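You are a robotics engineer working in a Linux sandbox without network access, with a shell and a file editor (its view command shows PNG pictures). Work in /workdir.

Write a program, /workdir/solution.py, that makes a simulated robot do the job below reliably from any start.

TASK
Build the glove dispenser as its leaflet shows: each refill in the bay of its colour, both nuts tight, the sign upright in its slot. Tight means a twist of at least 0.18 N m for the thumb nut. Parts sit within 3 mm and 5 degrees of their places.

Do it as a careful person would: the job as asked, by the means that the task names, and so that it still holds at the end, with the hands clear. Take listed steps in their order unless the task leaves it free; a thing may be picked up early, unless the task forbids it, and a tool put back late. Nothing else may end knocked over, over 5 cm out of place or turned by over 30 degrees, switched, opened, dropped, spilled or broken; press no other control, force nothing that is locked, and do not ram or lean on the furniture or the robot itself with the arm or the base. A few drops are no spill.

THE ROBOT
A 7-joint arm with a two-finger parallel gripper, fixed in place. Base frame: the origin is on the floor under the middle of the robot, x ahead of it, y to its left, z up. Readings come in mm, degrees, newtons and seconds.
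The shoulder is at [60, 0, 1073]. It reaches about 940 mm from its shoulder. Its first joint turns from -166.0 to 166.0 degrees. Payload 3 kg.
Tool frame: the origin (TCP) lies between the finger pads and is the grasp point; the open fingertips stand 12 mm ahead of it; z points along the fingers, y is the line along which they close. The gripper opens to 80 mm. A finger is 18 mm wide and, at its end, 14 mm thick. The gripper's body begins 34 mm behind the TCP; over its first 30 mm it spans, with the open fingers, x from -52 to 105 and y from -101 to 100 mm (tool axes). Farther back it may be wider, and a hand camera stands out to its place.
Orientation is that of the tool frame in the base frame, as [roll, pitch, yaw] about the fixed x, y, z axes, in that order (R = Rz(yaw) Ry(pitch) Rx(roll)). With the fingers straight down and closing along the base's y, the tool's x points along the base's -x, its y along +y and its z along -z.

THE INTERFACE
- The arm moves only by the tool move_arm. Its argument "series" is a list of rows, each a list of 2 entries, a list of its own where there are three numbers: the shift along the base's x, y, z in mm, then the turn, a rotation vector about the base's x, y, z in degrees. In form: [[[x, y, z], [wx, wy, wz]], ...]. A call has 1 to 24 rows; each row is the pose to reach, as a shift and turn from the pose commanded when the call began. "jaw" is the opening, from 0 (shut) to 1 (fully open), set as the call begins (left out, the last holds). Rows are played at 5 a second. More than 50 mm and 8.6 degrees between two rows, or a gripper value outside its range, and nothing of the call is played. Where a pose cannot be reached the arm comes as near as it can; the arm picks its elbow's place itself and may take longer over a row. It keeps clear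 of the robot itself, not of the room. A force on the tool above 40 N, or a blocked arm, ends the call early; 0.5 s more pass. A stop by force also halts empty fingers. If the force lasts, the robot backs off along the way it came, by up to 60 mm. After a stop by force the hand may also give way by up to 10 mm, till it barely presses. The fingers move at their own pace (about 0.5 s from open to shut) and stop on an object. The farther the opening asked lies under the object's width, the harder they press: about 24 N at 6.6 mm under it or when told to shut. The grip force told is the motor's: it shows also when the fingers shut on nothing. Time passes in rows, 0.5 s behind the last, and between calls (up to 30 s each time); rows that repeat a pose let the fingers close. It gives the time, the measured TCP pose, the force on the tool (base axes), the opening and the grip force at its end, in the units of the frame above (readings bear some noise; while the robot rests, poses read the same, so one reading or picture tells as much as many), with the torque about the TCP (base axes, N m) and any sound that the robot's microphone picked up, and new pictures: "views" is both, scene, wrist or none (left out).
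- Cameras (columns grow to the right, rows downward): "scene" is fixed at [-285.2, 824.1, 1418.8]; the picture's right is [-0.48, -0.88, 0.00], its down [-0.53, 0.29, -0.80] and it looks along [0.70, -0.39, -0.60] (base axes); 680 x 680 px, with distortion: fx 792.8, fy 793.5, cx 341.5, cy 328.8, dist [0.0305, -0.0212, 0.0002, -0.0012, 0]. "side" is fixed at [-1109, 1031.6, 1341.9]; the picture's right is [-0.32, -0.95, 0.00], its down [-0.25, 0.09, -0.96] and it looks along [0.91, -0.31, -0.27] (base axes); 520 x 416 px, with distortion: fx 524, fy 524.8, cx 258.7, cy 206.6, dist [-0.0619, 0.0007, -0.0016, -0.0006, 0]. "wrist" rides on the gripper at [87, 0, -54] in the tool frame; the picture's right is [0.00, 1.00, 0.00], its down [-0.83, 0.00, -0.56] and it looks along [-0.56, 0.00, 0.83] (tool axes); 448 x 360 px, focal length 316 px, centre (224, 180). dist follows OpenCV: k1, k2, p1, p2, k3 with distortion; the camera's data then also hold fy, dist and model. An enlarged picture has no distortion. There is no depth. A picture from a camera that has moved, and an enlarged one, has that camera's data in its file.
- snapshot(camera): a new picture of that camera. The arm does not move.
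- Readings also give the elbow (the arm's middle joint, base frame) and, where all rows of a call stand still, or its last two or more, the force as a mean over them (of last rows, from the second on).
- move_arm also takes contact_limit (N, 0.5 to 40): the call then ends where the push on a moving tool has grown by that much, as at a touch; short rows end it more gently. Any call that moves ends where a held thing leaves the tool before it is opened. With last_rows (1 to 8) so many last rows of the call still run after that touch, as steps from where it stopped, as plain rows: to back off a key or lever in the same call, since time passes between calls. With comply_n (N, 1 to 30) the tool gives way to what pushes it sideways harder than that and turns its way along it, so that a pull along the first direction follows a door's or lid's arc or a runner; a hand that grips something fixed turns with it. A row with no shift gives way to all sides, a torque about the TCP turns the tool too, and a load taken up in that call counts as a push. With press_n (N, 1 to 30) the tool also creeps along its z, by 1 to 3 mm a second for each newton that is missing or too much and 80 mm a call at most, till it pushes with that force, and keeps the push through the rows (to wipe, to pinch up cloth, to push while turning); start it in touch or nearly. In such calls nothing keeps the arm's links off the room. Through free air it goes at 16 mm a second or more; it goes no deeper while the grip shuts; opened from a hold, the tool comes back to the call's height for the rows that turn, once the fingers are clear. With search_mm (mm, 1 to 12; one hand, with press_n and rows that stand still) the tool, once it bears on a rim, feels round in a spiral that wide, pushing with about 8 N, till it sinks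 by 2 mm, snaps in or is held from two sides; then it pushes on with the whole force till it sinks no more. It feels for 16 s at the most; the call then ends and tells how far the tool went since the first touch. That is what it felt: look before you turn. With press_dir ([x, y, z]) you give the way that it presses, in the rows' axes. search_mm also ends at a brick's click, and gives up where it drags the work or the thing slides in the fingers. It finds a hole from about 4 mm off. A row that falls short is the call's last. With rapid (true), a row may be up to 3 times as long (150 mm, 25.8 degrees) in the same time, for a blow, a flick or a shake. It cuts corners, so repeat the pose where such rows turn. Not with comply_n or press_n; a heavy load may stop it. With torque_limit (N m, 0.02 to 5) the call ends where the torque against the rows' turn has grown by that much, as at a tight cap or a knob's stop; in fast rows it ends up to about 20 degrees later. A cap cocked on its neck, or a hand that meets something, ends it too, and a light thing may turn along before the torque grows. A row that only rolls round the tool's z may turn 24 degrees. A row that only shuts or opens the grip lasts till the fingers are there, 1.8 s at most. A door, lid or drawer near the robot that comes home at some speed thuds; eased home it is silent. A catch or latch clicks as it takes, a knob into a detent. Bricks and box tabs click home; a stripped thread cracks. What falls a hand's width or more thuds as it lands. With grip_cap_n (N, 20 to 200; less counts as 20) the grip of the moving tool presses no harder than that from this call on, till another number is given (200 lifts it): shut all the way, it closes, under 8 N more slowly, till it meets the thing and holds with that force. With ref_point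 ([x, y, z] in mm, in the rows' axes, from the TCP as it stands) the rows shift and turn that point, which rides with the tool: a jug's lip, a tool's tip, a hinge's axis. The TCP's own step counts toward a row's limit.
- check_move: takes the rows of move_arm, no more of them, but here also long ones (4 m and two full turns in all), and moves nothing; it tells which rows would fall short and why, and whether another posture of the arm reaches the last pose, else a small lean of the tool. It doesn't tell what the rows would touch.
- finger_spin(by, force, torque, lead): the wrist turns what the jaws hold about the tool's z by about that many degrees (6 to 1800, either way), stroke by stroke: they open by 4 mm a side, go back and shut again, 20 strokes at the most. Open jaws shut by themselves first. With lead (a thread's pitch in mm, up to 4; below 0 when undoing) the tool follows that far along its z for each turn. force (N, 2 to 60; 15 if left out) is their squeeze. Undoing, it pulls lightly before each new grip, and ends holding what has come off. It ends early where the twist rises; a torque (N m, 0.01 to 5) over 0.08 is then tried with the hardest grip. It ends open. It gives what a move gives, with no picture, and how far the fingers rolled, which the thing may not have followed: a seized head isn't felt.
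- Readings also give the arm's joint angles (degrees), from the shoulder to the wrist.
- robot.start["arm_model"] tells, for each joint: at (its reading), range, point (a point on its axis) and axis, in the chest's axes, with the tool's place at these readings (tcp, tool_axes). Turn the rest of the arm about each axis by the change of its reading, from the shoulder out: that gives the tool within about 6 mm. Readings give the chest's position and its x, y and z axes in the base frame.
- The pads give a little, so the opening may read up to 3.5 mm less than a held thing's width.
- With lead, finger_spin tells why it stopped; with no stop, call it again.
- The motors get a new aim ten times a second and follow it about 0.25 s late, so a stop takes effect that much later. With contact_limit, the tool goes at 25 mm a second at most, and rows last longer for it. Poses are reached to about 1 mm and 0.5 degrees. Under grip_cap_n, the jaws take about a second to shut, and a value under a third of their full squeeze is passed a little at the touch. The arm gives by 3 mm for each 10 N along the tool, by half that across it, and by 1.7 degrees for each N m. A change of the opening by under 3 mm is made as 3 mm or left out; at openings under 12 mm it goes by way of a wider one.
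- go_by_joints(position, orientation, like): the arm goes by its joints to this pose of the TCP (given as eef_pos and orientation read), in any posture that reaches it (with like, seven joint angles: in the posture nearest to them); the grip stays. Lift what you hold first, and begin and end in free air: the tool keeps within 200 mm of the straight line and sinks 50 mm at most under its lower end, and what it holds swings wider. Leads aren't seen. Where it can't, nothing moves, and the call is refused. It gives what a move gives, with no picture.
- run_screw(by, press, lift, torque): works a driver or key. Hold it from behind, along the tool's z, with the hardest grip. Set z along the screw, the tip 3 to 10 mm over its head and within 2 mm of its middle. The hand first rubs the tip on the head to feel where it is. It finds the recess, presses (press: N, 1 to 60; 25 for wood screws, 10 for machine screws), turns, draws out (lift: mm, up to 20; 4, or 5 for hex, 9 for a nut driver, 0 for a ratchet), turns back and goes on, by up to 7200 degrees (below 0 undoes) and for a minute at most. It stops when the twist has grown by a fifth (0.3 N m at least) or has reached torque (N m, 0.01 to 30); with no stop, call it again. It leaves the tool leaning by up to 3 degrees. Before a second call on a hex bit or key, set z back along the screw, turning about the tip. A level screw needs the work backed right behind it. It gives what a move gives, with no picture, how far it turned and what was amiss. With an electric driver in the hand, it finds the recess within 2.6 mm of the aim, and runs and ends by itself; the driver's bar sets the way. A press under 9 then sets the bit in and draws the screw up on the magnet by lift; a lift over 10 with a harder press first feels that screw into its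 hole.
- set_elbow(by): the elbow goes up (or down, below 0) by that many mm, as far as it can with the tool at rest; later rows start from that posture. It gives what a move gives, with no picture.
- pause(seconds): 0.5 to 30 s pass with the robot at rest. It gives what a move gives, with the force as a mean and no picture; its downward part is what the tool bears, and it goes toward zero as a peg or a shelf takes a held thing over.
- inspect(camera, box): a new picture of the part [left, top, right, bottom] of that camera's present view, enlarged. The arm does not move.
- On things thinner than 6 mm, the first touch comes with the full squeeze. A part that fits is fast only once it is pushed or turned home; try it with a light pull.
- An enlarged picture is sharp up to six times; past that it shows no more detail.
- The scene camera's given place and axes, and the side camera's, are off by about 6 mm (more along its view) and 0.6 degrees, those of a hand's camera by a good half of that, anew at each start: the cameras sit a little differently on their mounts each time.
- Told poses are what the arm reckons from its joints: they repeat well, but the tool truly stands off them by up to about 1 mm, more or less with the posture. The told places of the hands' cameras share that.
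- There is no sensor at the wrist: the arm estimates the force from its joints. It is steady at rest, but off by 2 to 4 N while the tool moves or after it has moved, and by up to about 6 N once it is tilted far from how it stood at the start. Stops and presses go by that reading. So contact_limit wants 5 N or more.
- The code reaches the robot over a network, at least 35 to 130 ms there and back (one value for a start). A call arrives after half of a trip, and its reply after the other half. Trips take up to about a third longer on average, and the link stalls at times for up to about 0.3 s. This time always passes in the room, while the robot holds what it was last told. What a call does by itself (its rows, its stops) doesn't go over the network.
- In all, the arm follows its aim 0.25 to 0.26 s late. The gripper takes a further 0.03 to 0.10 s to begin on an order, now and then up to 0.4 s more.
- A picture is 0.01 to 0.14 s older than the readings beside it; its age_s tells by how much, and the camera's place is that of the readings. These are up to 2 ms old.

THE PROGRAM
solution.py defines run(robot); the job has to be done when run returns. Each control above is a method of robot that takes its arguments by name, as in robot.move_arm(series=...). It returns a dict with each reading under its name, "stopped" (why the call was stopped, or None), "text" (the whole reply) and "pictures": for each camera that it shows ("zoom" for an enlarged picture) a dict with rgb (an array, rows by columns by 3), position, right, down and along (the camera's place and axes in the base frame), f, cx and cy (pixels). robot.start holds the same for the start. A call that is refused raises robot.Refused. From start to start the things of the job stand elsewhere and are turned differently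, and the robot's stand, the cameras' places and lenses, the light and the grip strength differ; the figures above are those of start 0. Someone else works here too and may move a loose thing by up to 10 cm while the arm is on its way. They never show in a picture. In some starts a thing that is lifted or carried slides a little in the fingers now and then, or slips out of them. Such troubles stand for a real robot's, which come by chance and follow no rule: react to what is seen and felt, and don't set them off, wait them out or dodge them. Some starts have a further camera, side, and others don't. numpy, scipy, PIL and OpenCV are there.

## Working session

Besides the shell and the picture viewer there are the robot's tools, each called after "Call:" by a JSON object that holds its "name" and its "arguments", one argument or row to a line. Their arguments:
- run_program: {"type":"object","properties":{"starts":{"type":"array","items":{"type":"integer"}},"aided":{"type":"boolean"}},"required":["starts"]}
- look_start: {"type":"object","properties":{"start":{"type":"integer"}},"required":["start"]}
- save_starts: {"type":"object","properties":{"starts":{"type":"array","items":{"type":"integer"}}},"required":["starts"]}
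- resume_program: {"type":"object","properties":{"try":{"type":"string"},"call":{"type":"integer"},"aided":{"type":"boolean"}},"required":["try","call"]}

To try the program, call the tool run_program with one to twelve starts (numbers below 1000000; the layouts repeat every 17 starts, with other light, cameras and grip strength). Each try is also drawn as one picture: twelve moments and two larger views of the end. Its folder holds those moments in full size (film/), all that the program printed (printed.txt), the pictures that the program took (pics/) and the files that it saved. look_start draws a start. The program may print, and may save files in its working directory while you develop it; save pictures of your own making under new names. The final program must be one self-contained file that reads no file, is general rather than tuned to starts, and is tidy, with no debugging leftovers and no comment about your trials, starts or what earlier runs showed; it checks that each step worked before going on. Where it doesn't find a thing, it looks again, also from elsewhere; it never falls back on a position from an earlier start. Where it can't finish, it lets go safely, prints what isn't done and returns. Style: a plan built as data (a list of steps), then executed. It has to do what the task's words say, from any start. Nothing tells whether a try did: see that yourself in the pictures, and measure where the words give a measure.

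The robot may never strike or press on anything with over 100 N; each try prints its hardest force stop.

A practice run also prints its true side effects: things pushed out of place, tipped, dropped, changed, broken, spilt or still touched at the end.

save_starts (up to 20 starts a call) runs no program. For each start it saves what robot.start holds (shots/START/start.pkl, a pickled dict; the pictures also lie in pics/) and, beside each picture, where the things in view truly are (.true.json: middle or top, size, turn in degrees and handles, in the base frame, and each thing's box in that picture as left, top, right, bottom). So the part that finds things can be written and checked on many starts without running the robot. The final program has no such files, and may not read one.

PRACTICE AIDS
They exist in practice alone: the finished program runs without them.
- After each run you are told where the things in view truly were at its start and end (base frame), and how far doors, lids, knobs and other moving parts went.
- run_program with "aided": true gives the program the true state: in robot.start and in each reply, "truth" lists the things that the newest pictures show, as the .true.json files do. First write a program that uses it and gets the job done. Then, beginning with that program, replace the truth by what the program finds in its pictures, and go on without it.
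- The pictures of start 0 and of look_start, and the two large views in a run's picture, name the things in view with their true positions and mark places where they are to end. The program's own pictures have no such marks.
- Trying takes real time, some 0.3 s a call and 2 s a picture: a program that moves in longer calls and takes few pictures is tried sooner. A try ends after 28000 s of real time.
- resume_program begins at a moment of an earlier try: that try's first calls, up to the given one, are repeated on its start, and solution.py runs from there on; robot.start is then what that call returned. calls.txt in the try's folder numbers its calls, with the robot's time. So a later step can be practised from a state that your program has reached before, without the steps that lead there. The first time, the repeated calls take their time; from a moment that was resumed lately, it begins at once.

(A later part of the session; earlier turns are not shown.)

```bash
cd /workdir; cat dev/src/c_vision.py
```

```text
# ---------------------------------------------------------------- pictures

HUES = {"orange": (25, 22), "green": (140, 28), "teal": (182, 24), "blue": (222, 24)}


class Picture:
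    """An undistorted picture, with its camera's pose and the boxes of the fingers in it."""

    def __init__(self, data, mount=np.eye(4), fingers=()):
        self.told = shift(*data["position"])
        self.told[:3, :3] = Rotation.from_matrix(np.array([data["right"], data["down"], data["along"]]).T).as_matrix()
        self.camera = self.told @ mount
        self.focus, self.middle = data["f"], np.array([data["cx"], data["cy"]]) - 0.5
        self.size = np.array(data["rgb"].shape[1::-1])
        self.fingers = list(fingers)
        self.image = cv2.GaussianBlur(data["rgb"].astype(np.float32), (0, 0), 0.7)
        self.grain = max(0.5, float(np.median(np.abs(self.image[1:] - self.image[:-1]))))
        self._colours = {}

    @property
    def eye(self):
        return self.camera[:3, 3]

    def project(self, points):
        """Pixels and depths of points."""
        local = carry(inverse(self.camera), points)
        depth = np.maximum(local[..., 2], 1e-3)
        return self.middle + self.focus * local[..., :2] / depth[..., None], depth

    def ray(self, pixel):
        return self.camera[:3, :3] @ np.r_[(pixel - self.middle) / self.focus, 1]

    def shows(self, points, boxes=()):
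        """Which points lie within the picture and behind none of the boxes or fingers."""
        pixels, depth = self.project(points)
        free = (depth > 10) & np.all((pixels > 3) & (pixels < self.size - 4), axis=1)
        for pose, half in list(boxes) + self.fingers:
            back = inverse(pose)
            start = carry(back, points)
            way = unit(carry(back, self.eye) - start) + 1e-9
            low, high = (0.1 - half - start) / way, (half - 0.1 - start) / way
            leave = np.maximum(low, high).min(1)
            free &= (leave < np.minimum(low, high).max(1)) | (leave < 0.5)
        return free

    def read(self, layer, pixels):
        pixels = np.atleast_2d(pixels).astype(np.float32)
        pixels = pixels[None] if pixels.ndim == 2 else pixels
        return cv2.remap(layer, pixels, None, cv2.INTER_LINEAR, borderMode=cv2.BORDER_REPLICATE)

    def colour(self, name):
        """How well each pixel has the named colour, from 0 to 1."""
        if not self._colours:
            soft = cv2.GaussianBlur(self.image, (0, 0), 0.8) + 3
            tint = (soft / soft.mean(2, keepdims=True))[::4, ::4].reshape(-1, 3)
            greyish = tint[np.ptp(tint, axis=1) < 0.3]
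            cast = np.median(greyish, 0) if len(greyish) > 0.08 * len(tint) else np.ones(3)
            hue, purity, value = cv2.split(cv2.cvtColor((soft / cast).astype(np.float32), cv2.COLOR_RGB2HSV))
            usual = np.median(value)
            for colour, (middle, spread) in HUES.items():
                least = 0.62 if colour == "orange" else 0.3
                akin = ramp(abs(wrap(hue - middle)), spread + 6, spread - 6)
                self._colours[colour] = akin * ramp(purity, least, least + 0.12)
            self._colours["grey"] = ramp(purity, 0.36, 0.22)
            self._colours["white"] = self._colours["grey"] * ramp(value, min(0.7 * usual, 35), min(1.5 * usual, 70))
            self._colours["black"] = ramp(purity, 0.42, 0.27) * ramp(value, 2.2 * usual, 1.5 * usual)
        return self._colours[name]


def ramp(values, low, high):
    return np.clip((values - low) / (high - low), 0, 1).astype(np.float32)


def boxes_of(shape, pose):
    return placed(shape.solids, pose)


# ---------------------------------------------------------------- fitting a shape to pictures

RADII = (4, 2.5, 1.5, 0.9, 0.6)     # how far round its edges a shape's image is sought, pass by pass


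@dataclass
class Fit:
    pose: np.ndarray
    support: float = 0.0        # share of the visible edges that the pictures bear out
    colour: float = 0.0         # share of the visible spots that have the right colour
    seen: float = 0.0           # share of the edges facing the camera that are in view
    information: np.ndarray = field(default_factory=lambda: np.eye(6) * 1e-6)

    @property
    def score(self):
        return self.support + 0.5 * self.colour


class Matches:
    """For the visible edge points of a posed shape, the nearest strong edge in a picture."""

    def __init__(self, picture, shape, pose, boxes, radius, doubt=np.eye(6) * 9):
        local, tangents, dark, curves, probes = shape.edges_from(carry(inverse(pose), picture.eye))
        points = carry(pose, local)
        pixels, depth = picture.project(points)
        along = picture.project(carry(pose, local + tangents * 0.1))[0] - pixels
        stretch = np.linalg.norm(along, axis=1) * 10
        keep = picture.shows(carry(pose, probes), list(boxes) + boxes_of(shape, pose))
        keep &= stretch * depth > 0.15 * picture.focus
        self.picture, self.seen = picture, keep.mean() if len(keep) else 0.0
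        self.local, self.count = local[keep], int(keep.sum())
        if not self.count:
            return
        pixels, along, curves = pixels[keep], unit(along[keep]), curves[keep]
        self.normal = along[:, ::-1] * [-1, 1]
        self.scale = picture.focus / depth[keep]
        darker = np.sign(((picture.project(carry(pose, local + dark * 0.1))[0][keep] - pixels) * self.normal).sum(1))
        possible = 2.5 * np.linalg.norm(self.sensitivity(pose)[1] @ doubt, axis=1) + 0.3 * self.scale
        self.window = np.clip(np.minimum(radius * self.scale, possible), 1.6, 60)
        offset, strength = self.search(pixels, along, darker)
        self.target = pixels + offset[:, None] * self.normal
        self.firmness = ramp(strength, 1.5 * picture.grain, 5 * picture.grain)
        self.share = np.minimum(1, 4 / np.bincount(curves)[curves])
        self.length = np.sqrt(self.share) * np.minimum(1, stretch[keep] / self.scale)
        self.near = abs(offset) < np.maximum(0.9, 0.5 * self.scale)

    def search(self, pixels, along, darker):
        steps = np.arange(-np.ceil(self.window.max()) - 1, np.ceil(self.window.max()) + 1.1, 0.5)
        line = pixels[:, None] + steps[None, :, None] * self.normal[:, None]
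        profile = sum(self.picture.read(self.picture.image, line + k * along[:, None]) for k in (-1.3, 0, 1.3)) / 3
        slope = profile[:, 2:] - profile[:, :-2]
        strength = np.where(darker[:, None] * slope.sum(2) > 0, 0, np.sqrt((slope ** 2).mean(2)))
        before, here, after = strength[:, :-2], strength[:, 1:-1], strength[:, 2:]
        distance = steps[2:-2] / self.window[:, None]
        peaks = (here >= before) & (here > after) & (abs(distance) <= 1)
        best = np.arange(len(pixels)), np.argmax(peaks * np.sqrt(here) * np.exp(-0.5 * distance ** 2), axis=1)
        bend = np.minimum(before[best] - 2 * here[best] + after[best], -1e-6)
        offset = steps[2:-2][best[1]] + np.clip(0.25 * (before[best] - after[best]) / bend, -0.5, 0.5)
        return offset, here[best] * peaks[best]

    def sensitivity(self, pose):
        """The points' pixels, and how they move across their edges with a shift and a turn of the thing."""
        points = carry(pose, self.local)
        pixels, depth = self.picture.project(points)
        inward = -((pixels - self.picture.middle) * self.normal).sum(1)
        gradient = np.column_stack([self.normal * self.picture.focus, inward]) / depth[:, None]
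        gradient = gradient @ self.picture.camera[:3, :3].T
        return pixels, np.hstack([gradient, np.cross(points - pose[:3, 3], gradient) * np.pi / 180])

    def equations(self, pose):
        """Weighted Jacobian and residuals."""
        pixels, jacobian = self.sensitivity(pose)
        residual = ((pixels - self.target) * self.normal).sum(1)
        robust = 1 / (1 + (residual / (0.3 * self.window)) ** 2) ** 2
        weight = np.sqrt(robust * self.firmness * self.share) / np.hypot(0.45, 0.15 * self.scale)
        return jacobian * weight[:, None], residual * weight


def colour_agreement(picture, shape, pose, boxes):
    points = carry(pose, np.reshape([spot[0] for spot in shape.spots], (-1, 3)))
    faces = np.reshape([spot[1] for spot in shape.spots], (-1, 3)) @ pose[:3, :3].T
    names = np.array([spot[2] for spot in shape.spots])
    shown = picture.shows(points, list(boxes) + boxes_of(shape, pose))
    shown &= (unit(picture.eye - points) * faces).sum(1) > 0.33
    votes = [picture.read(picture.colour(name), picture.project(points[shown & (names == name)])[0]).mean()
             for name in set(names[shown])]
    return float(np.mean(votes)) if votes else 0.5


def fit_shape(pictures, shape, guess, slack, boxes=(), radii=RADII, axes=np.eye(3)):
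    """Refine a pose. slack is how far it may leave the guess, in shifts and turns along the axes."""
    pose = guess.copy()
    prior = np.kron(np.eye(2), axes.T) / np.array(slack, float)[:, None]
    for radius in radii:
        matches = [m for m in (Matches(p, shape, pose, boxes, radius, np.linalg.inv(prior)) for p in pictures) if m.count]
        if sum(m.count for m in matches) < 12:
            return Fit(guess)
        for _ in range(3):
            rows = [m.equations(pose) for m in matches] + [(prior, prior @ difference(guess, pose))]
            jacobian, residual = np.vstack([r[0] for r in rows]), np.concatenate([r[1] for r in rows])
            information = jacobian.T @ jacobian
            step = -np.linalg.solve(information, jacobian.T @ residual)
            position = pose[:3, 3] + step[:3]
            pose = turn(step[3:], 1.0) @ pose
            pose[:3, 3] = position
    support = sum((m.length * m.near * m.firmness).sum() for m in matches) / sum(m.length.sum() for m in matches)
    return Fit(pose, float(support), colour_agreement(pictures[0], shape, pose, boxes),
               max(m.seen for m in matches), information)


def best_fit(pictures, shape, guesses, slack, boxes, enough, radii=RADII, axes=np.eye(3)):
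    """The best fit from several guesses, the first being the likeliest; ends at one that is borne out well enough."""
    best = fit_shape(pictures, shape, guesses[0], slack, boxes, [radius for radius in radii if radius <= 1.5], axes)
    for guess in guesses:
        fit = fit_shape(pictures, shape, guess, slack, boxes, radii, axes)
        if fit.support > best.support + (0.02 if apart(fit.pose, best.pose)[0] > 1 else -0.02):
            best = fit
        if best.support > enough:
            break
    return best


def near(pose, step):
    """A pose and its neighbours on the table."""
    return [pose @ shift(x, y) for x, y in itertools.product((0, step, -step), repeat=2)]


# ---------------------------------------------------------------- searching a picture

def colour_patches(picture, colour, bridge):
    """Middles and areas of a colour's patches on a level plane 1 mm under the eye; small gaps are bridged."""
    mask = (picture.colour(colour) > 0.4).astype(np.uint8)
    count, groups = cv2.connectedComponents(cv2.dilate(mask, np.ones((bridge, bridge))))
    for number in range(1, count):
        hull = cv2.convexHull(cv2.findNonZero(mask * (groups == number)))[:, 0]
        rays = np.array([picture.ray(pixel) for pixel in hull])
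        if cv2.contourArea(hull) > 15 and rays[:, 2].max() < -0.1:
            moments = cv2.moments((rays[:, :2] / -rays[:, 2:] * 1000).astype(np.float32))
            yield colour, np.array([moments["m10"], moments["m01"]]) / moments["m00"] / 1000, moments["m00"] / 1e6


def label_rows(picture):
    """Guesses of the base's pose and of its bays' colours, from three coloured labels in a row."""
    guesses = []
    for bridge in (31, 21, 13, 7, 3):
        for trio in itertools.product(*(colour_patches(picture, colour, bridge) for colour in REFILL_COLOURS)):
            for left, middle, right in itertools.permutations(trio):
                drop = 2 * BAY_PITCH / max(np.linalg.norm(right[1] - left[1]), 1e-6)
                if (drop < 1500 and np.linalg.norm(left[1] + right[1] - 2 * middle[1]) * drop < 16
                        and all(150 < patch[2] * drop ** 2 < 1200 for patch in trio)):
                    row = picture.eye + np.r_[(left[1] + middle[1] + right[1]) / 3, -1] * drop
                    pose = shift(*row) @ turn(Z, bearing(right[1] - left[1])) @ shift(0, -LABEL_Y, -0.8)
                    if all(apart(pose, other)[0] > 5 for other, _ in guesses):
                        guesses.append((pose, (left[0], middle[0], right[0])))
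    return guesses


class TopView:
    """A picture laid flat on level planes over a square of the table, as layers of edges and colours."""

    def __init__(self, picture, middle, half, cell):
        self.picture, self.cell = picture, cell
        steps = np.arange(-half, half + cell, cell)
        self.grid = np.dstack(np.meshgrid(middle[0] + steps, middle[1] + steps))
        self.layers = {}

    def layer(self, height, name):
        if (height, name) not in self.layers:
            pixels, depth = self.picture.project(np.dstack([self.grid, np.full(self.grid.shape[:2], height)]))
            inside = ((depth > 10) & np.all((pixels > 1) & (pixels < self.picture.size - 2), axis=2)).astype(np.float32)
            pixels = np.clip(pixels, -1, 2000)
            if name == "edges":
                blur = max(0.3, 0.45 * self.cell * self.picture.focus / max(self.picture.eye[2] - height, 50))
                flat = np.sqrt(self.picture.read(cv2.GaussianBlur(self.picture.image, (0, 0), blur), pixels))
                gx, gy = cv2.Sobel(flat, -1, 1, 0), cv2.Sobel(flat, -1, 0, 1)
                power = (gx ** 2 + gy ** 2).mean(2) + 4.0
                layers = [(gx ** 2 - gy ** 2).mean(2) / power, 2 * (gx * gy).mean(2) / power,
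                          gx.mean(2) / np.sqrt(power), gy.mean(2) / np.sqrt(power)]
            else:
                layers = [self.picture.read(self.picture.colour(name), pixels)]
            self.layers[height, name] = [layer * inside for layer in layers]
        return self.layers[height, name]

    def scores(self, terms, angle, margin):
        """The sum of the terms with the thing turned by an angle, for each place of its origin."""
        spin = turn(Z, angle)
        size = len(self.grid) - 2 * margin
        total = np.zeros((size, size), np.float32)
        for point, name, normal, signed, weight in terms:
            column, row = np.rint(carry(spin, point)[:2] / self.cell).astype(int) + margin
            nx, ny = spin[:2, :2] @ normal[:2]
            gains = (1,) if name != "edges" else (0, 0, nx, ny) if signed else (nx * nx - ny * ny, 2 * nx * ny)
            for gain, layer in zip(gains, self.layer(2 * round(point[2] / 2), name)):
                if gain:
                    total += layer[row:row + size, column:column + size] * np.float32(gain * weight)
        return total


def search_terms(shape, rest, cell):
    """What shows from above of a thing at rest: (point, layer, edge normal, whether signed, weight)."""
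    rows, up = shape.samples(), rest[2, :3]
    upward = 0.75 * abs(up).max()
    rows = rows[np.maximum(rows[:, 6:9] @ up, rows[:, 9:12] @ up) > upward]
    curves = [rows[rows[:, 16] == number] for number in np.unique(rows[:, 16])]
    terms = []
    for curve in curves:
        count = int(np.clip(np.linalg.norm(curve[-1, :3] - curve[0, :3]) / (3 * cell) + 1, 2, 12))
        for row in curve[((np.arange(count) + 0.5) * len(curve) / count).astype(int)]:
            normal = unit(np.cross(Z, rest[:3, :3] @ row[3:6]))
            darker = np.sign(normal @ rest[:3, :3] @ row[12:15])
            terms.append([carry(rest, row[:3]), "edges", normal * (-darker or 1), bool(darker), count ** -0.5])
    total = sum(term[4] for term in terms)
    terms = [term[:4] + [term[4] / total] for term in terms]
    spots = [spot for spot in shape.spots if spot[1] @ up > upward or (spot[2] == "teal" and spot[1] @ up > -0.5)]
    return terms + [[carry(rest, point), colour, NONE, False, 0.8 / len(spots)] for point, _, colour in spots]


def search_picture(picture, shape, rests, middle, reach, period, count):
    """The likeliest poses within reach of the middle, for a thing that rests as in one of the given poses."""
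    extent = max(np.linalg.norm((abs(rest[:3, :3]) @ shape.half)[:2]) for rest in rests)
    cell = 1.5 if extent < 30 else 2.5
    margin = int(extent / cell) + 2
    view = TopView(picture, middle, reach + margin * cell, cell)
    angles = np.linspace(0, period, max(1, int(np.radians(period) * extent / (2.2 * cell))), endpoint=False)
    found = []
    for rest in rests:
        terms = search_terms(shape, rest, cell)
        best, best_angle = -np.inf, 0
        for angle in angles:
            scores = view.scores(terms, angle, margin)
            best, best_angle = np.maximum(best, scores), np.where(scores > best, angle, best_angle)
        for _ in range(count):
            row, column = np.unravel_index(np.argmax(best), best.shape)
            pose = shift(*view.grid[row + margin, column + margin]) @ turn(Z, best_angle[row, column]) @ rest
            found.append((best[row, column], pose))
            cv2.circle(best, (int(column), int(row)), int(14 / cell), 0, -1)
    return [pose for score, pose in sorted(found, key=first, reverse=True) if score >= 0.55]
```

```bash
cd /workdir; cat dev/src/d_arm.py dev/src/e_kit.py
```

```text
# ---------------------------------------------------------------- the arm

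def rows_of(steps):
    """Rows for the robot. Each turn is told so that it runs on from the one before, also past a half turn."""
    rows, before = [], NONE
    for step in steps:
        before = min(step[3:], step[3:] - 360 * unit(step[3:]), key=lambda spin: np.linalg.norm(spin - before))
        rows.append([np.round(step[:3], 1).tolist(), np.round(before, 1).tolist()])
    return rows


class Arm:
    """Absolute moves, on top of the robot's relative rows."""

    def __init__(self, robot):
        self.robot = robot
        self.note(robot.start)
        model = robot.start["arm_model"]
        shoulder, elbow, wrist = (np.array(model["point"][k]) for k in (1, 3, 5))
        lever = np.array(model["tcp"]) - wrist
        self.shoulder = np.array(robot.start["chest position"]) + shoulder
        self.span = np.linalg.norm(elbow - shoulder) + np.linalg.norm(wrist - elbow)
        self.wrist_back = lever @ np.array(model["tool_axes"])[:, 2]
        self.wrist_side = np.sqrt(lever @ lever - self.wrist_back ** 2)
        self.roll_range = model["range"][6]

    def note(self, reply):
        self.reply = reply
        self.pose = shift(*reply["eef_pos"])
        self.pose[:3, :3] = Rotation.from_euler("xyz", reply["orientation"], degrees=True).as_matrix()
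        self.gap = reply["finger_gap"]
        self.force = np.array(reply["contact_force"])
        self.joints = reply["joint angles"]
        return reply["stopped"]

    def ask(self, control, **arguments):
        try:
            return getattr(self.robot, control)(**arguments)
        except self.robot.Refused as refusal:
            raise Trouble(f"the robot refused: {refusal}") from refusal

    def rest(self):
        """Wait until the arm stands still."""
        for _ in range(6):
            before = self.pose
            self.note(self.ask("pause", seconds=0.5))
            distance, angle = apart(before, self.pose)
            if distance < 0.3 and angle < 0.2:
                return

    def azimuth(self, point):
        return bearing(point - self.shoulder)

    def posture(self, tool):
        """Reach to spare and the last joint's angle for a tool pose, with the elbow up."""
        arm = carry(inverse(tool), self.shoulder) + Z * self.wrist_back
        spare = self.span - np.hypot(np.hypot(arm[0], arm[1]) - self.wrist_side, arm[2])
        middle = np.mean(self.roll_range)
        return spare, wrap(-bearing(arm) - middle) + middle

    def strain(self, tool):
        """Zero for a pose that is easy to reach, above 10 for one that is out of reach."""
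        spare, roll = self.posture(tool)
        margin = min(roll - self.roll_range[0], self.roll_range[1] - roll)
        return (max(0, 1 - spare / 35) ** 2 + max(0, 1 - margin / 45) ** 2) * 3 + 10 * (spare < 3 or margin < 8)

    def path(self, start, goal, step, swing):
        """Poses along the straight line, rolling the way round that the last joint allows, and kept within reach."""
        about = heading_of(goal) - heading_of(start)
        roll = self.posture(start)[1]
        if start is self.pose:
            roll = self.joints[6] + wrap(roll - self.joints[6])
        wanted = wrap(self.azimuth(goal[:3, 3]) - self.azimuth(start[:3, 3])) - self.posture(goal)[1] + roll
        about = wanted + wrap(about - wanted) if abs(wrap(about)) > 20 else wrap(about)
        rest = difference(start, turn(Z, -about) @ goal)[3:]
        travel = goal[:3, 3] - start[:3, 3]
        count = int(max(1, np.ceil(np.linalg.norm(travel) / step),
                        np.ceil(np.hypot(about, np.linalg.norm(rest)) / swing)))
        poses, spare = [], min(self.posture(start)[0], self.posture(goal)[0], 15)
        for share in np.arange(1, count + 1) / count:
            pose = turn(Z, about * share) @ turn(rest, share) @ start
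            pose[:3, 3] = start[:3, 3] + travel * share
            inward = unit((self.shoulder - pose[:3, 3]) * [1, 1, 0])
            poses.append(shift(*inward * 1.1 * max(0, spare - self.posture(pose)[0])) @ pose)
        return poses

    def reaches(self, goals):
        """Whether the arm could go through these poses, one after the other."""
        poses = [pose for leg in zip([self.pose] + goals, goals) for pose in self.path(*leg, 400, 70)]
        with contextlib.suppress(Trouble):
            reply = self.ask("check_move", series=rows_of(difference(self.pose, pose) for pose in poses))
            return not reply.get("would fall short", "").startswith("row")
        return False

    def play(self, steps, **options):
        """Play rows of shifts and turns. Gives the reason of a stop, or None."""
        return self.note(self.ask("move_arm", series=rows_of(steps), **options))

    def move(self, goal, step=40.0, swing=7.5, **options):
        """Move straight to the goal and make sure of being there."""
        poses, origin = self.path(self.pose, goal, step, swing), self.pose
        for start in range(0, len(poses), 22):
            stretch = poses[start:start + 22]
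            stop = self.play([difference(origin, pose) for pose in stretch + stretch[-1:]], **options)
            origin = stretch[-1]
            distance, angle = apart(self.pose, origin)
            if stop or distance > 8 or angle > 4:
                raise Trouble(stop or "the arm fell short")

    def settle(self, goal, point):
        """Close in on the goal's orientation, then on the place of the given point, as well as the arm resolves them."""
        held = carry(inverse(goal), point)
        self.creep(lambda: np.r_[NONE, difference(self.pose, goal)[3:]], 0.27)
        self.creep(lambda: np.r_[(point - carry(self.pose, held)) * [1, 1, 0], NONE], 0.45)

    def creep(self, error, enough):
        """The arm answers in steps, so ask for a part of the error at a time and keep the best of the answers."""
        asked, answers = np.zeros(6), []
        for _ in range(6):
            answers.append((np.linalg.norm(error()), asked))
            if answers[-1][0] < enough:
                return
            step = error() * (1.0 if answers[-1][0] > 4 * enough else 0.6)
            asked = asked + step
            self.nudge(step)
        best = min(answers, key=first)
        if best[0] < np.linalg.norm(error()) - 0.2 * enough:
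            self.nudge(best[1] - asked)

    def nudge(self, step):
        if stop := self.play([step, step]):
            raise Trouble(stop)

    def slide(self, distance, step, up=Z, **options):
        """Go straight up, or down if the distance is below zero. Gives the reason of a stop, or None."""
        count = int(np.clip(np.ceil(abs(distance) / step), 1, 24))
        return self.play([np.r_[up * distance * (k + 1) / count, NONE] for k in range(count)], **options)

    def unwind(self):
        """Roll the hand until its last joint has ample room for half a turn clockwise."""
        angle = np.clip(self.joints[6], self.roll_range[0] + 60, self.roll_range[1] - 220) - self.joints[6]
        if abs(angle) > 3:
            self.move(spun(self.pose, angle), swing=8.2)

    @property
    def wound_up(self):
        """Whether the shoulder's joints have crept round against each other, so that one may soon meet its end."""
        return abs(self.joints[0] - self.azimuth(self.pose[:3, 3])) > 85

    def unwind_shoulder(self):
        """Rise, and go by the joints to the posture of the start, a little higher up."""
        start = self.robot.start
        position = (np.array(start["eef_pos"]) + Z * 60).tolist()
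        self.slide(position[2] - self.pose[2, 3], 25)
        self.note(self.ask("go_by_joints", position=position, orientation=start["orientation"],
                           like=start["joint angles"]))

    def set_jaws(self, gap):
        """A stop by force halts the fingers, so they are then told once more."""
        for _ in range(2):
            if not self.play([np.zeros(6)] * 2, jaw=float(np.clip(gap / OPENING, 0, 1))):
                return


def clearance(boxes, others):
    """The least distance between two sets of boxes, as their widest gap along a face's or two edges' normal."""
    if not others:
        return 30.0
    (axes, middle, half), (other_axes, other_middle, other_half) = (
        (np.array([pose[:3, :3].T for pose, _ in group]), np.array([pose[:3, 3] for pose, _ in group]),
         np.array([half for _, half in group])) for group in (boxes, others))
    between = other_middle[None] - middle[:, None]
    reach = np.linalg.norm(half, axis=1)[:, None] + np.linalg.norm(other_half, axis=1)[None]
    a, b = np.nonzero(np.linalg.norm(between, axis=2) < reach + 30)
    if not len(a):
        return 30.0
    crossed = np.cross(axes[a][:, :, None], other_axes[b][:, None]).reshape(-1, 9, 3)
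    normals = unit(np.concatenate([axes[a], other_axes[b], crossed], axis=1))
    gaps = (abs(normals @ between[a, b][..., None]) - abs(normals @ axes[a].transpose(0, 2, 1)) @ half[a][..., None]
            - abs(normals @ other_axes[b].transpose(0, 2, 1)) @ other_half[b][..., None])[..., 0]
    gaps[np.linalg.norm(normals, axis=2) < 0.9] = -np.inf
    return float(min(30.0, gaps.max(1).min()))


# ---------------------------------------------------------------- the kit

THREAD = 6.2    # how far over its seat a nut meets its thread
LEAD = 1.0      # how far a nut goes in one turn


@dataclass(eq=False)
class Kind:
    name: str
    shape: Shape
    depth: float            # how far under its top the TCP takes it
    offsets: tuple          # where along it the TCP may take it, the best place first
    entry: float            # how far over its seat it first meets the base
    mark: float             # how far from its middle it meets a stud, or the end of its bay or slot
    leeway: float = 4       # how much wider than it the fingers open to let it go
    leans: tuple = (0,)     # the angles at which it may stand in its seat
    round: bool = False
    drilled: bool = True    # whether it goes over studs, and not between walls

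    @property
    def width(self):
        return 2 * self.shape.half[0]

    @property
    def foot(self):
        return -Z * self.shape.half[2]

    @property
    def flips(self):
        """The turns about its length after which it is as good as before."""
        return [turn(Y, angle) for angle in ((0, 180) if self.drilled and not self.round else (0,))]

    def across(self, grip):
        """Its size between the fingers."""
        return 2 * self.shape.half[np.argmax(abs(grip[1, :3]))]

    def opening(self, grip):
        return min(OPENING, self.across(grip) + 10)

    def resting(self, pose, height):
        return raised(pose, height - lowest([(pose, self.shape.half)]))

    def attitudes(self):
        """Ways in which it may lie after a fall."""
        if self.round:
            return [np.eye(4)]
        if self is SIGN:
            return [turn(X, slope) for slope in (0, 7, -7)]
        rolls = np.arange(0, 181 / len(self.flips), 22.5)
        return [turn(X, slope) @ turn(Y, roll) for slope in (0, 20, -20, 40, -40) for roll in rolls] + [turn(X, 90)]

    def snags(self):
        """Ways in which it may hang over its seat, by one end or by both, as poses of its foot."""
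        if self.round:
            return []
        height = min(self.entry, SLOT_TOP)
        slope = np.degrees(height / (2 * self.shape.half[1]))
        return [shift(0, end * along, height / 2) @ turn(X, end * slope)
                for along in ((0,) if self.drilled else (3, 10, 18)) for end in (1, -1)] + [shift(z=6), shift(z=12)]

    def corner(self, grip):
        """The point of its foot that meets the base on the camera's side."""
        return self.foot + Y * self.mark * np.sign(grip[0, 1])


CHEEK = Kind("cheek", drilled_shape((9, 60, 36.5), STUD_Y, "white"), 11, (0, 14, 26, 38, 46, 52), STUD_TOP, STUD_Y)
REFILLS = {colour: Kind(f"{colour} refill", refill_shape(colour), 4.5, (0, 14, 28, 40, 46, 51), 11, 59,
                        drilled=False) for colour in REFILL_COLOURS}
BAR = Kind("keeper bar", drilled_shape((12, 119, 5), STUD_X, "grey"), -4, (42, 50, 58, 66, 74, 82), STUD_TOP - 73, STUD_X)
NUT = Kind("thumb nut", nut_shape(), -2, (0,), STUD_TOP - 83 - THREAD, 0, leeway=12, round=True)
SIGN = Kind("sign", sign_shape(), 13, (14, 26, 38), SLOT_TOP, 75, leeway=20, leans=(0, 3.3, -3.3), drilled=False)
KIT = (SIGN, *REFILLS.values(), CHEEK, CHEEK, BAR, NUT, NUT)


def places(colours):
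    """The kind of part and its seat for each place on a base whose bays have these colours, from the left."""
    found = {"keeper bar": (BAR, shift(0, STUD_Y, 78) @ turn(Z, 90)),
             "sign": (SIGN, shift(0, SLOT_Y, 67.5) @ turn(Z, 90))}
    for side, x in (("left", -STUD_X), ("right", STUD_X)):
        found[f"{side} cheek"] = CHEEK, shift(x, 0, 36.5)
        found[f"{side} thumb nut"] = NUT, shift(x, STUD_Y, 90.5 + THREAD)
    for x, colour in zip((-BAY_PITCH, 0, BAY_PITCH), colours):
        found[f"{colour} refill"] = REFILLS[colour], shift(x, 0, 36)
    return found


@dataclass(eq=False)
class Part:
    kind: Kind
    pose: np.ndarray = None     # where it is, if that is known
    last: np.ndarray = None     # where it was before it was taken or went missing
    home: np.ndarray = None     # where it was first seen
    grip: np.ndarray = None     # its pose in the tool's frame, while it is held
    seat: np.ndarray = None     # its pose on the base, once it is fitted
    caught: bool = False        # whether it has failed to go in

    @property
    def slope(self):
        return np.degrees(np.arcsin(self.pose[2, 1]))

    @property
    def fallen(self):
        roll = bearing([self.pose[2, 2], self.pose[2, 0]])
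        return self.seat is None and self.kind is not SIGN and (abs(roll) > 5 or abs(self.slope) > 12)

    @property
    def stance(self):
        """The pose in which the fingers take it: they right it about its top, but leave its ends at their heights."""
        if tilt_of(self.pose) < 2.5:
            return level(self.pose)
        return level(self.pose @ shift(*-self.kind.foot)) @ turn(X, self.slope) @ shift(*self.kind.foot)

    def forget(self):
        self.pose, self.last = None, self.last if self.pose is None else self.pose

    def boxes(self):
        if self.kind.round:
            return [(self.pose @ turn(Z, angle), np.array([13, 5.4, 7.5])) for angle in (0, 45, 90, 135)]
        return boxes_of(self.kind.shape, self.pose)
```

```bash
cd /workdir; cat dev/src/f_bench.py
```

```text
# ---------------------------------------------------------------- looking at the bench

SURE = 0.7      # the share of a thing's edges that a picture must bear out
ROAM = 430      # how far from the base the hand may go for a look
BUMP = 12       # the push, in N, that ends a way down among the things
LEDGES = (2, 22, 82)    # heights over the table at which a fallen part may lie: on a tray, on the bays, on other parts


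class Bench:
    """What is known of the things on the table, and the looks that keep it up to date."""

    def __init__(self, arm, start):
        self.arm, self.park = arm, arm.pose
        self.lens = inverse(arm.pose) @ Picture(start["pictures"]["wrist"]).told
        self.mount = np.eye(4)
        self.base = self.base_shape = self.colours = None
        self.parts = [Part(kind) for kind in KIT]
        self.sign = self.parts[KIT.index(SIGN)]

    @property
    def table(self):
        return self.base[2, 3] - PLATE_HEIGHT if self.base is not None else self.arm.shoulder[2] - 300

    @property
    def held(self):
        return next((part for part in self.parts if part.grip is not None), None)

    def safe_height(self, tool):
        """The least height of the TCP at which the hand, turned like this, and its load pass over everything."""
        part, turned = self.held, at_height(tool, 0)
        hang = -lowest(placed(finger_boxes(OPENING) + body_boxes(), turned))
        return self.table + 160 + max(hang, 5 - lowest(boxes_of(part.kind.shape, turned @ part.grip)) if part else 0)

    def boxes(self, without=None, base=True, fitted=True):
        """Solid boxes of the things whose places are known."""
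        known = [part for part in self.parts
                 if part.pose is not None and part is not without and (fitted or part.seat is None)]
        return [box for part in known for box in part.boxes()] + (boxes_of(self.base_shape, self.base) if base else [])

    def picture(self, data):
        return Picture(data, self.mount, placed(finger_boxes(self.arm.gap), self.arm.pose))

    def snap(self):
        self.arm.rest()
        if self.held:
            self.held.pose = self.arm.pose @ self.held.grip
        return self.picture(self.arm.ask("snapshot", camera="wrist")["pictures"]["wrist"])

    def zoom(self, whole, points, margin):
        """An enlarged picture of the part of the present view that holds the points."""
        pixels = np.clip(whole.project(np.array(points))[0], 0, whole.size)
        half = whole.size / 2 * np.clip(((np.ptp(pixels, axis=0) + 2 * margin) / whole.size).max(), 1 / 6, 0.8)
        middle = np.clip((pixels.min(0) + pixels.max(0)) / 2, half, whole.size - half)
        box = [int(value) for value in np.r_[middle - half, middle + half]]
        return self.picture(self.arm.ask("inspect", camera="wrist", box=box)["pictures"]["zoom"])

    def travel(self, goal):
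        """Go up, across and down to the goal, warily where that is among the things. An empty hand opens on the way."""
        arm, safe = self.arm, max(self.safe_height(self.arm.pose), self.safe_height(goal))
        options = {} if self.held else {"jaw": 1.0}
        if np.linalg.norm(difference(arm.pose, goal)[:2]) > 15 or apart(arm.pose, goal)[1] > 10:
            if arm.wound_up and not self.held:
                arm.unwind_shoulder()
            if arm.pose[2, 3] < safe - 3:
                arm.move(at_height(arm.pose, safe), step=30)
            if goal[2, 3] < safe - 3:
                arm.move(at_height(goal, safe), **options)
        if goal[2, 3] < self.safe_height(goal) - 3:
            options["contact_limit"] = BUMP
        arm.move(goal, **options)

    def view_pose(self, target, side, distance, tilt):
        """The tool's pose for a look at the target. The side turns the camera round it, from the robot's side."""
        built_in = np.degrees(np.arccos(self.lens[2, 2]))
        tool = hand_pose(NONE, self.arm.azimuth(target) + 180 + side, tilt - built_in)
        camera = tool @ self.lens
        return shift(*(target - camera[:3, 2] * distance - camera[:3, 3])) @ tool

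    def side_of(self, target):
        """The side from which the hand, turned as it is, would look at a target."""
        return wrap(heading_of(self.arm.pose) - self.arm.azimuth(target) - 180)

    def look_at(self, target, side, distance, tilt):
        """Take a picture from the view asked for, or from the nearest one that the arm reaches with ease."""
        side = self.side_of(target) if side is None else side
        options = [(self.view_pose(target, side * share, distance, tilt + more), 3 * (1 - share) + more / 15)
                   for share in (1, 0.85, 0.7, 0.5, 0) for more in (0, 6, 12, 18, 24, 30)]
        tool = min(options, key=lambda option: self.arm.strain(option[0]) + option[1])[0]
        if self.base is not None:
            out = difference(self.base, tool)[:3] * [1, 1, 0]
            tool = shift(*(unit(out) * min(0, ROAM - np.linalg.norm(out)))) @ tool
        self.travel(at_height(tool, max(tool[2, 3], self.safe_height(tool))))
        return self.snap()

    def around(self, point, swing, radius):
        """The point of the table at a radius from the shoulder, swung round it from the given point."""
        return carry(turn(Z, self.arm.azimuth(point) + swing), X * radius) + [*self.arm.shoulder[:2], self.table]

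    # the base

    def assembly(self, colours):
        """The shape of the base with all that has been fitted to it."""
        shape = base_shape(colours)
        for part in self.parts:
            if part.seat is not None:
                shape.add(part.kind.shape, part.seat)
        return shape

    def place_base(self, pose):
        self.base = pose
        for part in self.parts:
            if part.seat is not None:
                part.pose = pose @ part.seat

    def spot_base(self, picture):
        """Seek the base in a picture, by its labels and near its last place. Gives its fit, or None."""
        guesses = [guess for guess in label_rows(picture) if self.colours in (None, guess[1])]
        guesses += [(pose, self.colours) for pose in near(self.base, 8)] if self.base is not None else []
        boxes = boxes_of(self.held.kind.shape, self.arm.pose @ self.held.grip) if self.held else []
        fits = [(fit_shape([picture], self.assembly(colours), pose, (20, 20, 30, 2, 2, 10), boxes, (6, *RADII)), colours)
                for pose, colours in guesses]
        fit, colours = max(fits, key=lambda entry: entry[0].score, default=(Fit(None), None))
        if fit.support < SURE or fit.seen < 0.25:
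            return None
        self.colours, self.base_shape = colours, base_shape(colours)
        self.place_base(level(fit.pose))
        return fit

    def find_base(self):
        """Look for the base with the scene camera; failing that, with the hand camera from several places."""
        self.travel(self.park)
        scene = Picture(self.arm.ask("snapshot", camera="scene")["pictures"]["scene"])
        if self.spot_base(scene):
            return
        aim = scene.eye + scene.camera[:3, 2] * (self.table - scene.eye[2]) / scene.camera[2, 2]
        for swing, radius in itertools.product((0, 18, -18, 36, -36), (620, 460)):
            target = self.around(aim if self.base is None else self.base[:3, 3], swing, radius)
            if self.spot_base(self.look_at(target, 0, 440, 24)):
                return
        raise BaseMoved("the base is nowhere to be seen")

    def follow_base(self):
        """Find the base again after it has been moved."""
        height = self.base[2, 3]
        self.find_base()
        self.place_base(at_height(self.base, height))
        for side in (0, 60, -60):
            if self.spot_base(self.look_at(self.base[:3, 3], side, 380, 34)):
                self.place_base(at_height(self.base, height))
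                return
        raise BaseMoved("the base does not show clearly")

    def calibrate(self):
        """Find how the hand camera sits, from looks at the base from all sides and at the fingers."""
        sightings = []
        for side, tilt in ((-85, 30), (0, 46), (0, 10), (80, 26), (165, 19)):
            picture = self.look_at(self.base[:3, 3], side, 310, tilt)
            if fit := self.spot_base(picture):
                sightings.append((picture, fit, np.diag([0.6, 0.6, 0.6, 0.06, 0.06, 0.06]) ** 2, None))
        if len(sightings) < 3:
            raise BaseMoved("the base did not show clearly from all sides")
        self.solve_mount(sightings)
        whole, tool = self.snap(), self.arm.pose
        pads = [self.zoom(whole, carry(tool, [[9, side * (self.arm.gap / 2 + 7), 0]]), 45) for side in (1, -1)]
        for pad in pads:
            pad.fingers = []
        fit = best_fit(pads, finger_shape(self.arm.gap), [tool @ shift(z=back) for back in (0, 2, -2, 4, -4)],
                       (2, 2, 2, 0.02, 0.02, 0.02), [], 1, (2, 1.2, 0.7, 0.4, 0.3))
        if fit.support > 0.8:
            self.solve_mount(sightings + [(pads[0], fit, np.diag([0.6, 0.6, 0.4, 9, 9, 9]) ** 2, tool)])

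    def solve_mount(self, sightings):
        """Sightings are a picture, a fit, its further uncertainty and the thing's pose if that is known."""
        weights = [np.linalg.cholesky(np.linalg.inv(np.linalg.inv(fit.information) + noise)).T
                   for _, fit, noise, _ in sightings]

        def residuals(values):
            mount, base = from_twist(values[:6]), level(self.base) @ from_twist(values[6:])
            errors = [weight @ difference(picture.told @ mount @ inverse(picture.camera) @ fit.pose,
                                          base if known is None else known)
                      for (picture, fit, _, known), weight in zip(sightings, weights)]
            return np.concatenate(errors + [values[:6] / [4, 4, 8, 0.4, 0.4, 0.4], values[9:11] / 0.3])

        solution = least_squares(residuals, np.zeros(12))
        if abs(solution.fun).max() > 8:
            raise Trouble("the looks at the base disagree")
        self.mount, self.base = from_twist(solution.x[:6]), level(self.base) @ from_twist(solution.x[6:])

    def refit_base(self, pictures, in_front=()):
        """Bring the base's pose up to date, as the camera sees it from here."""
        fit = best_fit(pictures, self.assembly(self.colours), near(self.base, 4), (1.5, 1.5, 0.7, 0.05, 0.05, 0.3),
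                       self.boxes(base=False, fitted=False) + list(in_front), 0.8, (3, 2, 1.2, 0.8, 0.6))
        if fit.support < 0.6:
            raise BaseMoved("the base is not where it was")
        self.place_base(fit.pose)

    def refine_base(self, close_up):
        """Shift the base's pose so that it is right for the spot that an enlarged picture shows."""
        fit = fit_shape([close_up], self.base_shape, self.base, (1, 1, 0.4, 0.01, 0.01, 0.01), self.boxes(base=False),
                        (1.2, 0.8, 0.5, 0.4))
        if fit.support > SURE:
            self.place_base(fit.pose)

    # the parts in their seats

    def look_twice(self, target, side, distance, in_front=()):
        """Two pictures from sides well apart, their cameras set true to each other by the edges of the base."""
        one = self.look_at(target, side, distance, 26)
        self.refit_base([one], in_front)
        over_base, side = inverse(self.base) @ one.camera, self.side_of(target)
        other = self.look_at(target, side - np.copysign(70, side), distance, 26)
        self.refit_base([other], in_front)
        one.camera = self.base @ over_base
        return [one, other]

    def pose_at_seat(self, part, seat, pictures):
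        """The part's pose if the pictures show it in its seat or snagged over it, or else None."""
        kind, foot = part.kind, self.base @ seat @ shift(*part.kind.foot)
        guesses = [foot @ way @ shift(*-kind.foot) for way in [turn(Y, lean) for lean in kind.leans] + kind.snags()]
        slack = (1.5, 1.5, 1.5, 1, 1, 0.01) if kind.round else (3, 3, 2, 1.5, 1.5, 1.5)
        fit = best_fit(pictures, kind.shape, guesses, slack, self.boxes(without=part), 0.9)
        clear = fit.support > (0.3 if kind is NUT else 0.6)     # a black nut hardly stands out from a dark table
        return fit.pose if clear and fit.colour > 0.4 and fit.seen > 0.15 else None

    def sits(self, kind, pose, seat):
        if pose is None:
            return False
        distance, angle = apart(pose @ shift(*kind.foot), self.base @ seat @ shift(*kind.foot))
        return distance < 3 and angle < 4.3

    def book(self, part, seat):
        part.seat, part.pose = seat, self.base @ seat

    def check_seat(self, part, seat):
        """Look at a seat. Book the part as fitted if it sits there, or note its pose if it has snagged."""
        kind = part.kind
        for side in (None, -np.copysign(35, self.side_of(self.base[:3, 3]))):
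            place = self.base @ seat
            pictures = self.look_twice(carry(place, -kind.foot), side, 240, boxes_of(kind.shape, place))
            pose = self.pose_at_seat(part, seat, pictures)
            if self.sits(kind, pose, seat):
                off = to_twist(inverse(self.base @ seat) @ pose)
                self.book(part, seat @ from_twist(off * [1, 1, 0, 0, kind is SIGN, 1]))
                return True
            if pose is not None and not kind.round:
                part.seat, part.pose = None, pose
        return False

    def check_all(self):
        """Make sure that every part is still in its seat."""
        unseen = list(self.parts)
        for side in (35, -80, 80):
            pictures = self.look_twice(carry(self.base, Z * 60), side, 320)
            unseen = [part for part in unseen
                      if not self.sits(part.kind, self.pose_at_seat(part, part.seat, pictures), part.seat)]
            if not unseen:
                return
        raise Trouble("not seen in place: " + ", ".join(part.kind.name for part in unseen))

    # the loose parts

    def see_loose(self, part):
        """Make sure that a part still stands where it was, and bring its pose up to date."""
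        pictures = [self.snap()]
        if part.kind.round:
            pictures.append(self.zoom(pictures[0], [part.pose[:3, 3]], 60))
        slack = {NUT: (4, 4, 1.5, 0.5, 0.5, 0.01), SIGN: (4, 4, 0.1, 0.1, 1, 4)}.get(part.kind, (4, 4, 1.5, 0.5, 0.5, 4))
        fit = best_fit(pictures, part.kind.shape, near(part.pose, 4), slack, self.boxes(without=part), 0.85,
                       axes=part.pose[:3, :3])
        if fit.support < (0.58 if part.kind in (NUT, SIGN) else SURE) or fit.colour < 0.45:
            raise (Trouble if part.seat is None else BaseMoved)(f"the {part.kind.name} is not where it was")
        part.pose = fit.pose

    def accept(self, part, fits, support, colour):
        """Place a part by the best of the fits that are clear and lie where nothing else is, but a stud in its hole."""
        others = [box for box in self.boxes(without=part) if max(box[1][:2]) > 3 or not part.kind.drilled]
        fits = [fit for fit in fits if fit.support > support and fit.colour > colour and fit.seen > 0.6
                and clearance(Part(part.kind, fit.pose).boxes(), others) > -3]
        part.pose = max(fits, key=lambda fit: fit.score, default=Fit(None)).pose

    def spot_part(self, part, picture, middle, reach):
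        """Seek a part that stands upright within reach of a point of the table."""
        kind, boxes, floor = part.kind, self.boxes(without=part), self.table + TRAY_FLOOR
        guesses = search_picture(picture, kind.shape, [kind.resting(np.eye(4), floor)], middle, reach,
                                 1 if kind.round else 180, 6)
        slack = (10, 10, 2, 0.5, 0.5, 0.01 if kind.round else 10)
        fits = [fit_shape([picture], kind.shape, guess, slack, boxes) for guess in guesses]
        best = max(fits, key=lambda fit: fit.support, default=Fit(None))
        if kind is SIGN and best.support > 0.4:     # seen edge-on, it fits nearly as well further along
            guesses = [kind.resting(level(best.pose), floor) @ shift(y=y) for y in sorted(range(-60, 61, 6), key=abs)]
            fits = [best_fit([picture], kind.shape, guesses, slack, boxes, 0.92)]
        self.accept(part, fits, SURE, 0.75)

    def spot_fallen(self, part, side):
        """Seek a part in any attitude round the place where it was lost, and fit it to looks from three sides."""
        kind, boxes, others = part.kind, self.boxes(without=part), self.boxes(without=part, base=False)
        slack = (12, 12, 12, 10, 10, 0.01 if kind.round else 10)
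        target = np.r_[part.last[:2, 3], self.table + 30]
        picture = self.look_at(target, side, 390, 10)
        rests = [kind.resting(pose, self.table + height) for pose in kind.attitudes() for height in LEDGES]
        guesses = [guess for guess in search_picture(picture, kind.shape, rests, target, 150, 1 if kind.round else 360, 3)
                   if clearance([(guess, kind.shape.half)], others) > -8]
        fits = [fit_shape([picture], kind.shape, guess, slack, boxes, (6, *RADII)) for guess in guesses[:60]]
        fits = sorted(fits, key=lambda fit: -fit.score)[:6]
        if not fits:
            return
        pictures = [picture] + [self.look_at(fits[0].pose[:3, 3], side + more, 330, 30) for more in (70, -70)]
        sight = unit(fits[0].pose[:3, 3] - picture.eye)
        self.accept(part, [best_fit(pictures, kind.shape, [shift(*sight * far) @ fit.pose for far in (0, 7, -7, 14, -14)],
                                    slack, boxes, 0.85) for fit in fits], 0.66, 0.55)
        if part.pose is not None:
            part.pose = max((part.pose @ flip for flip in kind.flips), key=lambda pose: pose[2, 2])

    def missing(self):
        return [part for part in self.parts if part.pose is None]

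    def confirm(self, part, side):
        """Look again, from another side: a drawing may pass for a nut, and the sign's ends may have been out of view."""
        place = part.pose[:3, 3]
        for other in (side + 45, side - 45):
            self.spot_part(part, self.look_at(place, other, 400, 22), place, part.kind.shape.half[1] / 2)
            if part.pose is not None:
                return

    def scan(self, target, side, distance):
        """Take one look for the missing parts, first at their last places, so that none is taken for another."""
        sought = self.missing()
        picture = self.look_at(target, side, distance, 20)
        for part in sought:
            if part.last is not None:
                self.spot_part(part, picture, part.last[:3, 3], 10)
        for part in self.missing():
            self.spot_part(part, picture, target, 300)
        for part in sought:
            if part.kind in (NUT, SIGN) and part.pose is not None:
                self.confirm(part, side)
            if part.home is None:
                part.home = part.pose

    def survey(self):
        """Find all the parts: where they last were, fallen near there, or anywhere on the table."""
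        middle = self.base[:3, 3]
        radius = np.linalg.norm((middle - self.arm.shoulder)[:2])
        for side in (0, 70, -70):
            lost = [part for part in self.missing() if part.last is not None]
            for part in lost:
                if part.pose is None:
                    self.scan(np.r_[part.last[:2, 3], self.table], side, 400)
            for part in lost:
                if part.pose is None:
                    self.spot_fallen(part, side)
            for further, swing in itertools.product((60, 190, -90), (30, -30, 0)):
                if not self.missing():
                    return
                self.scan(self.around(middle, swing * 620 / max(radius, 500), radius + further), side, 440)
        if self.missing():
            raise Trouble("nowhere to be seen: " + ", ".join(part.kind.name for part in self.missing()))
```

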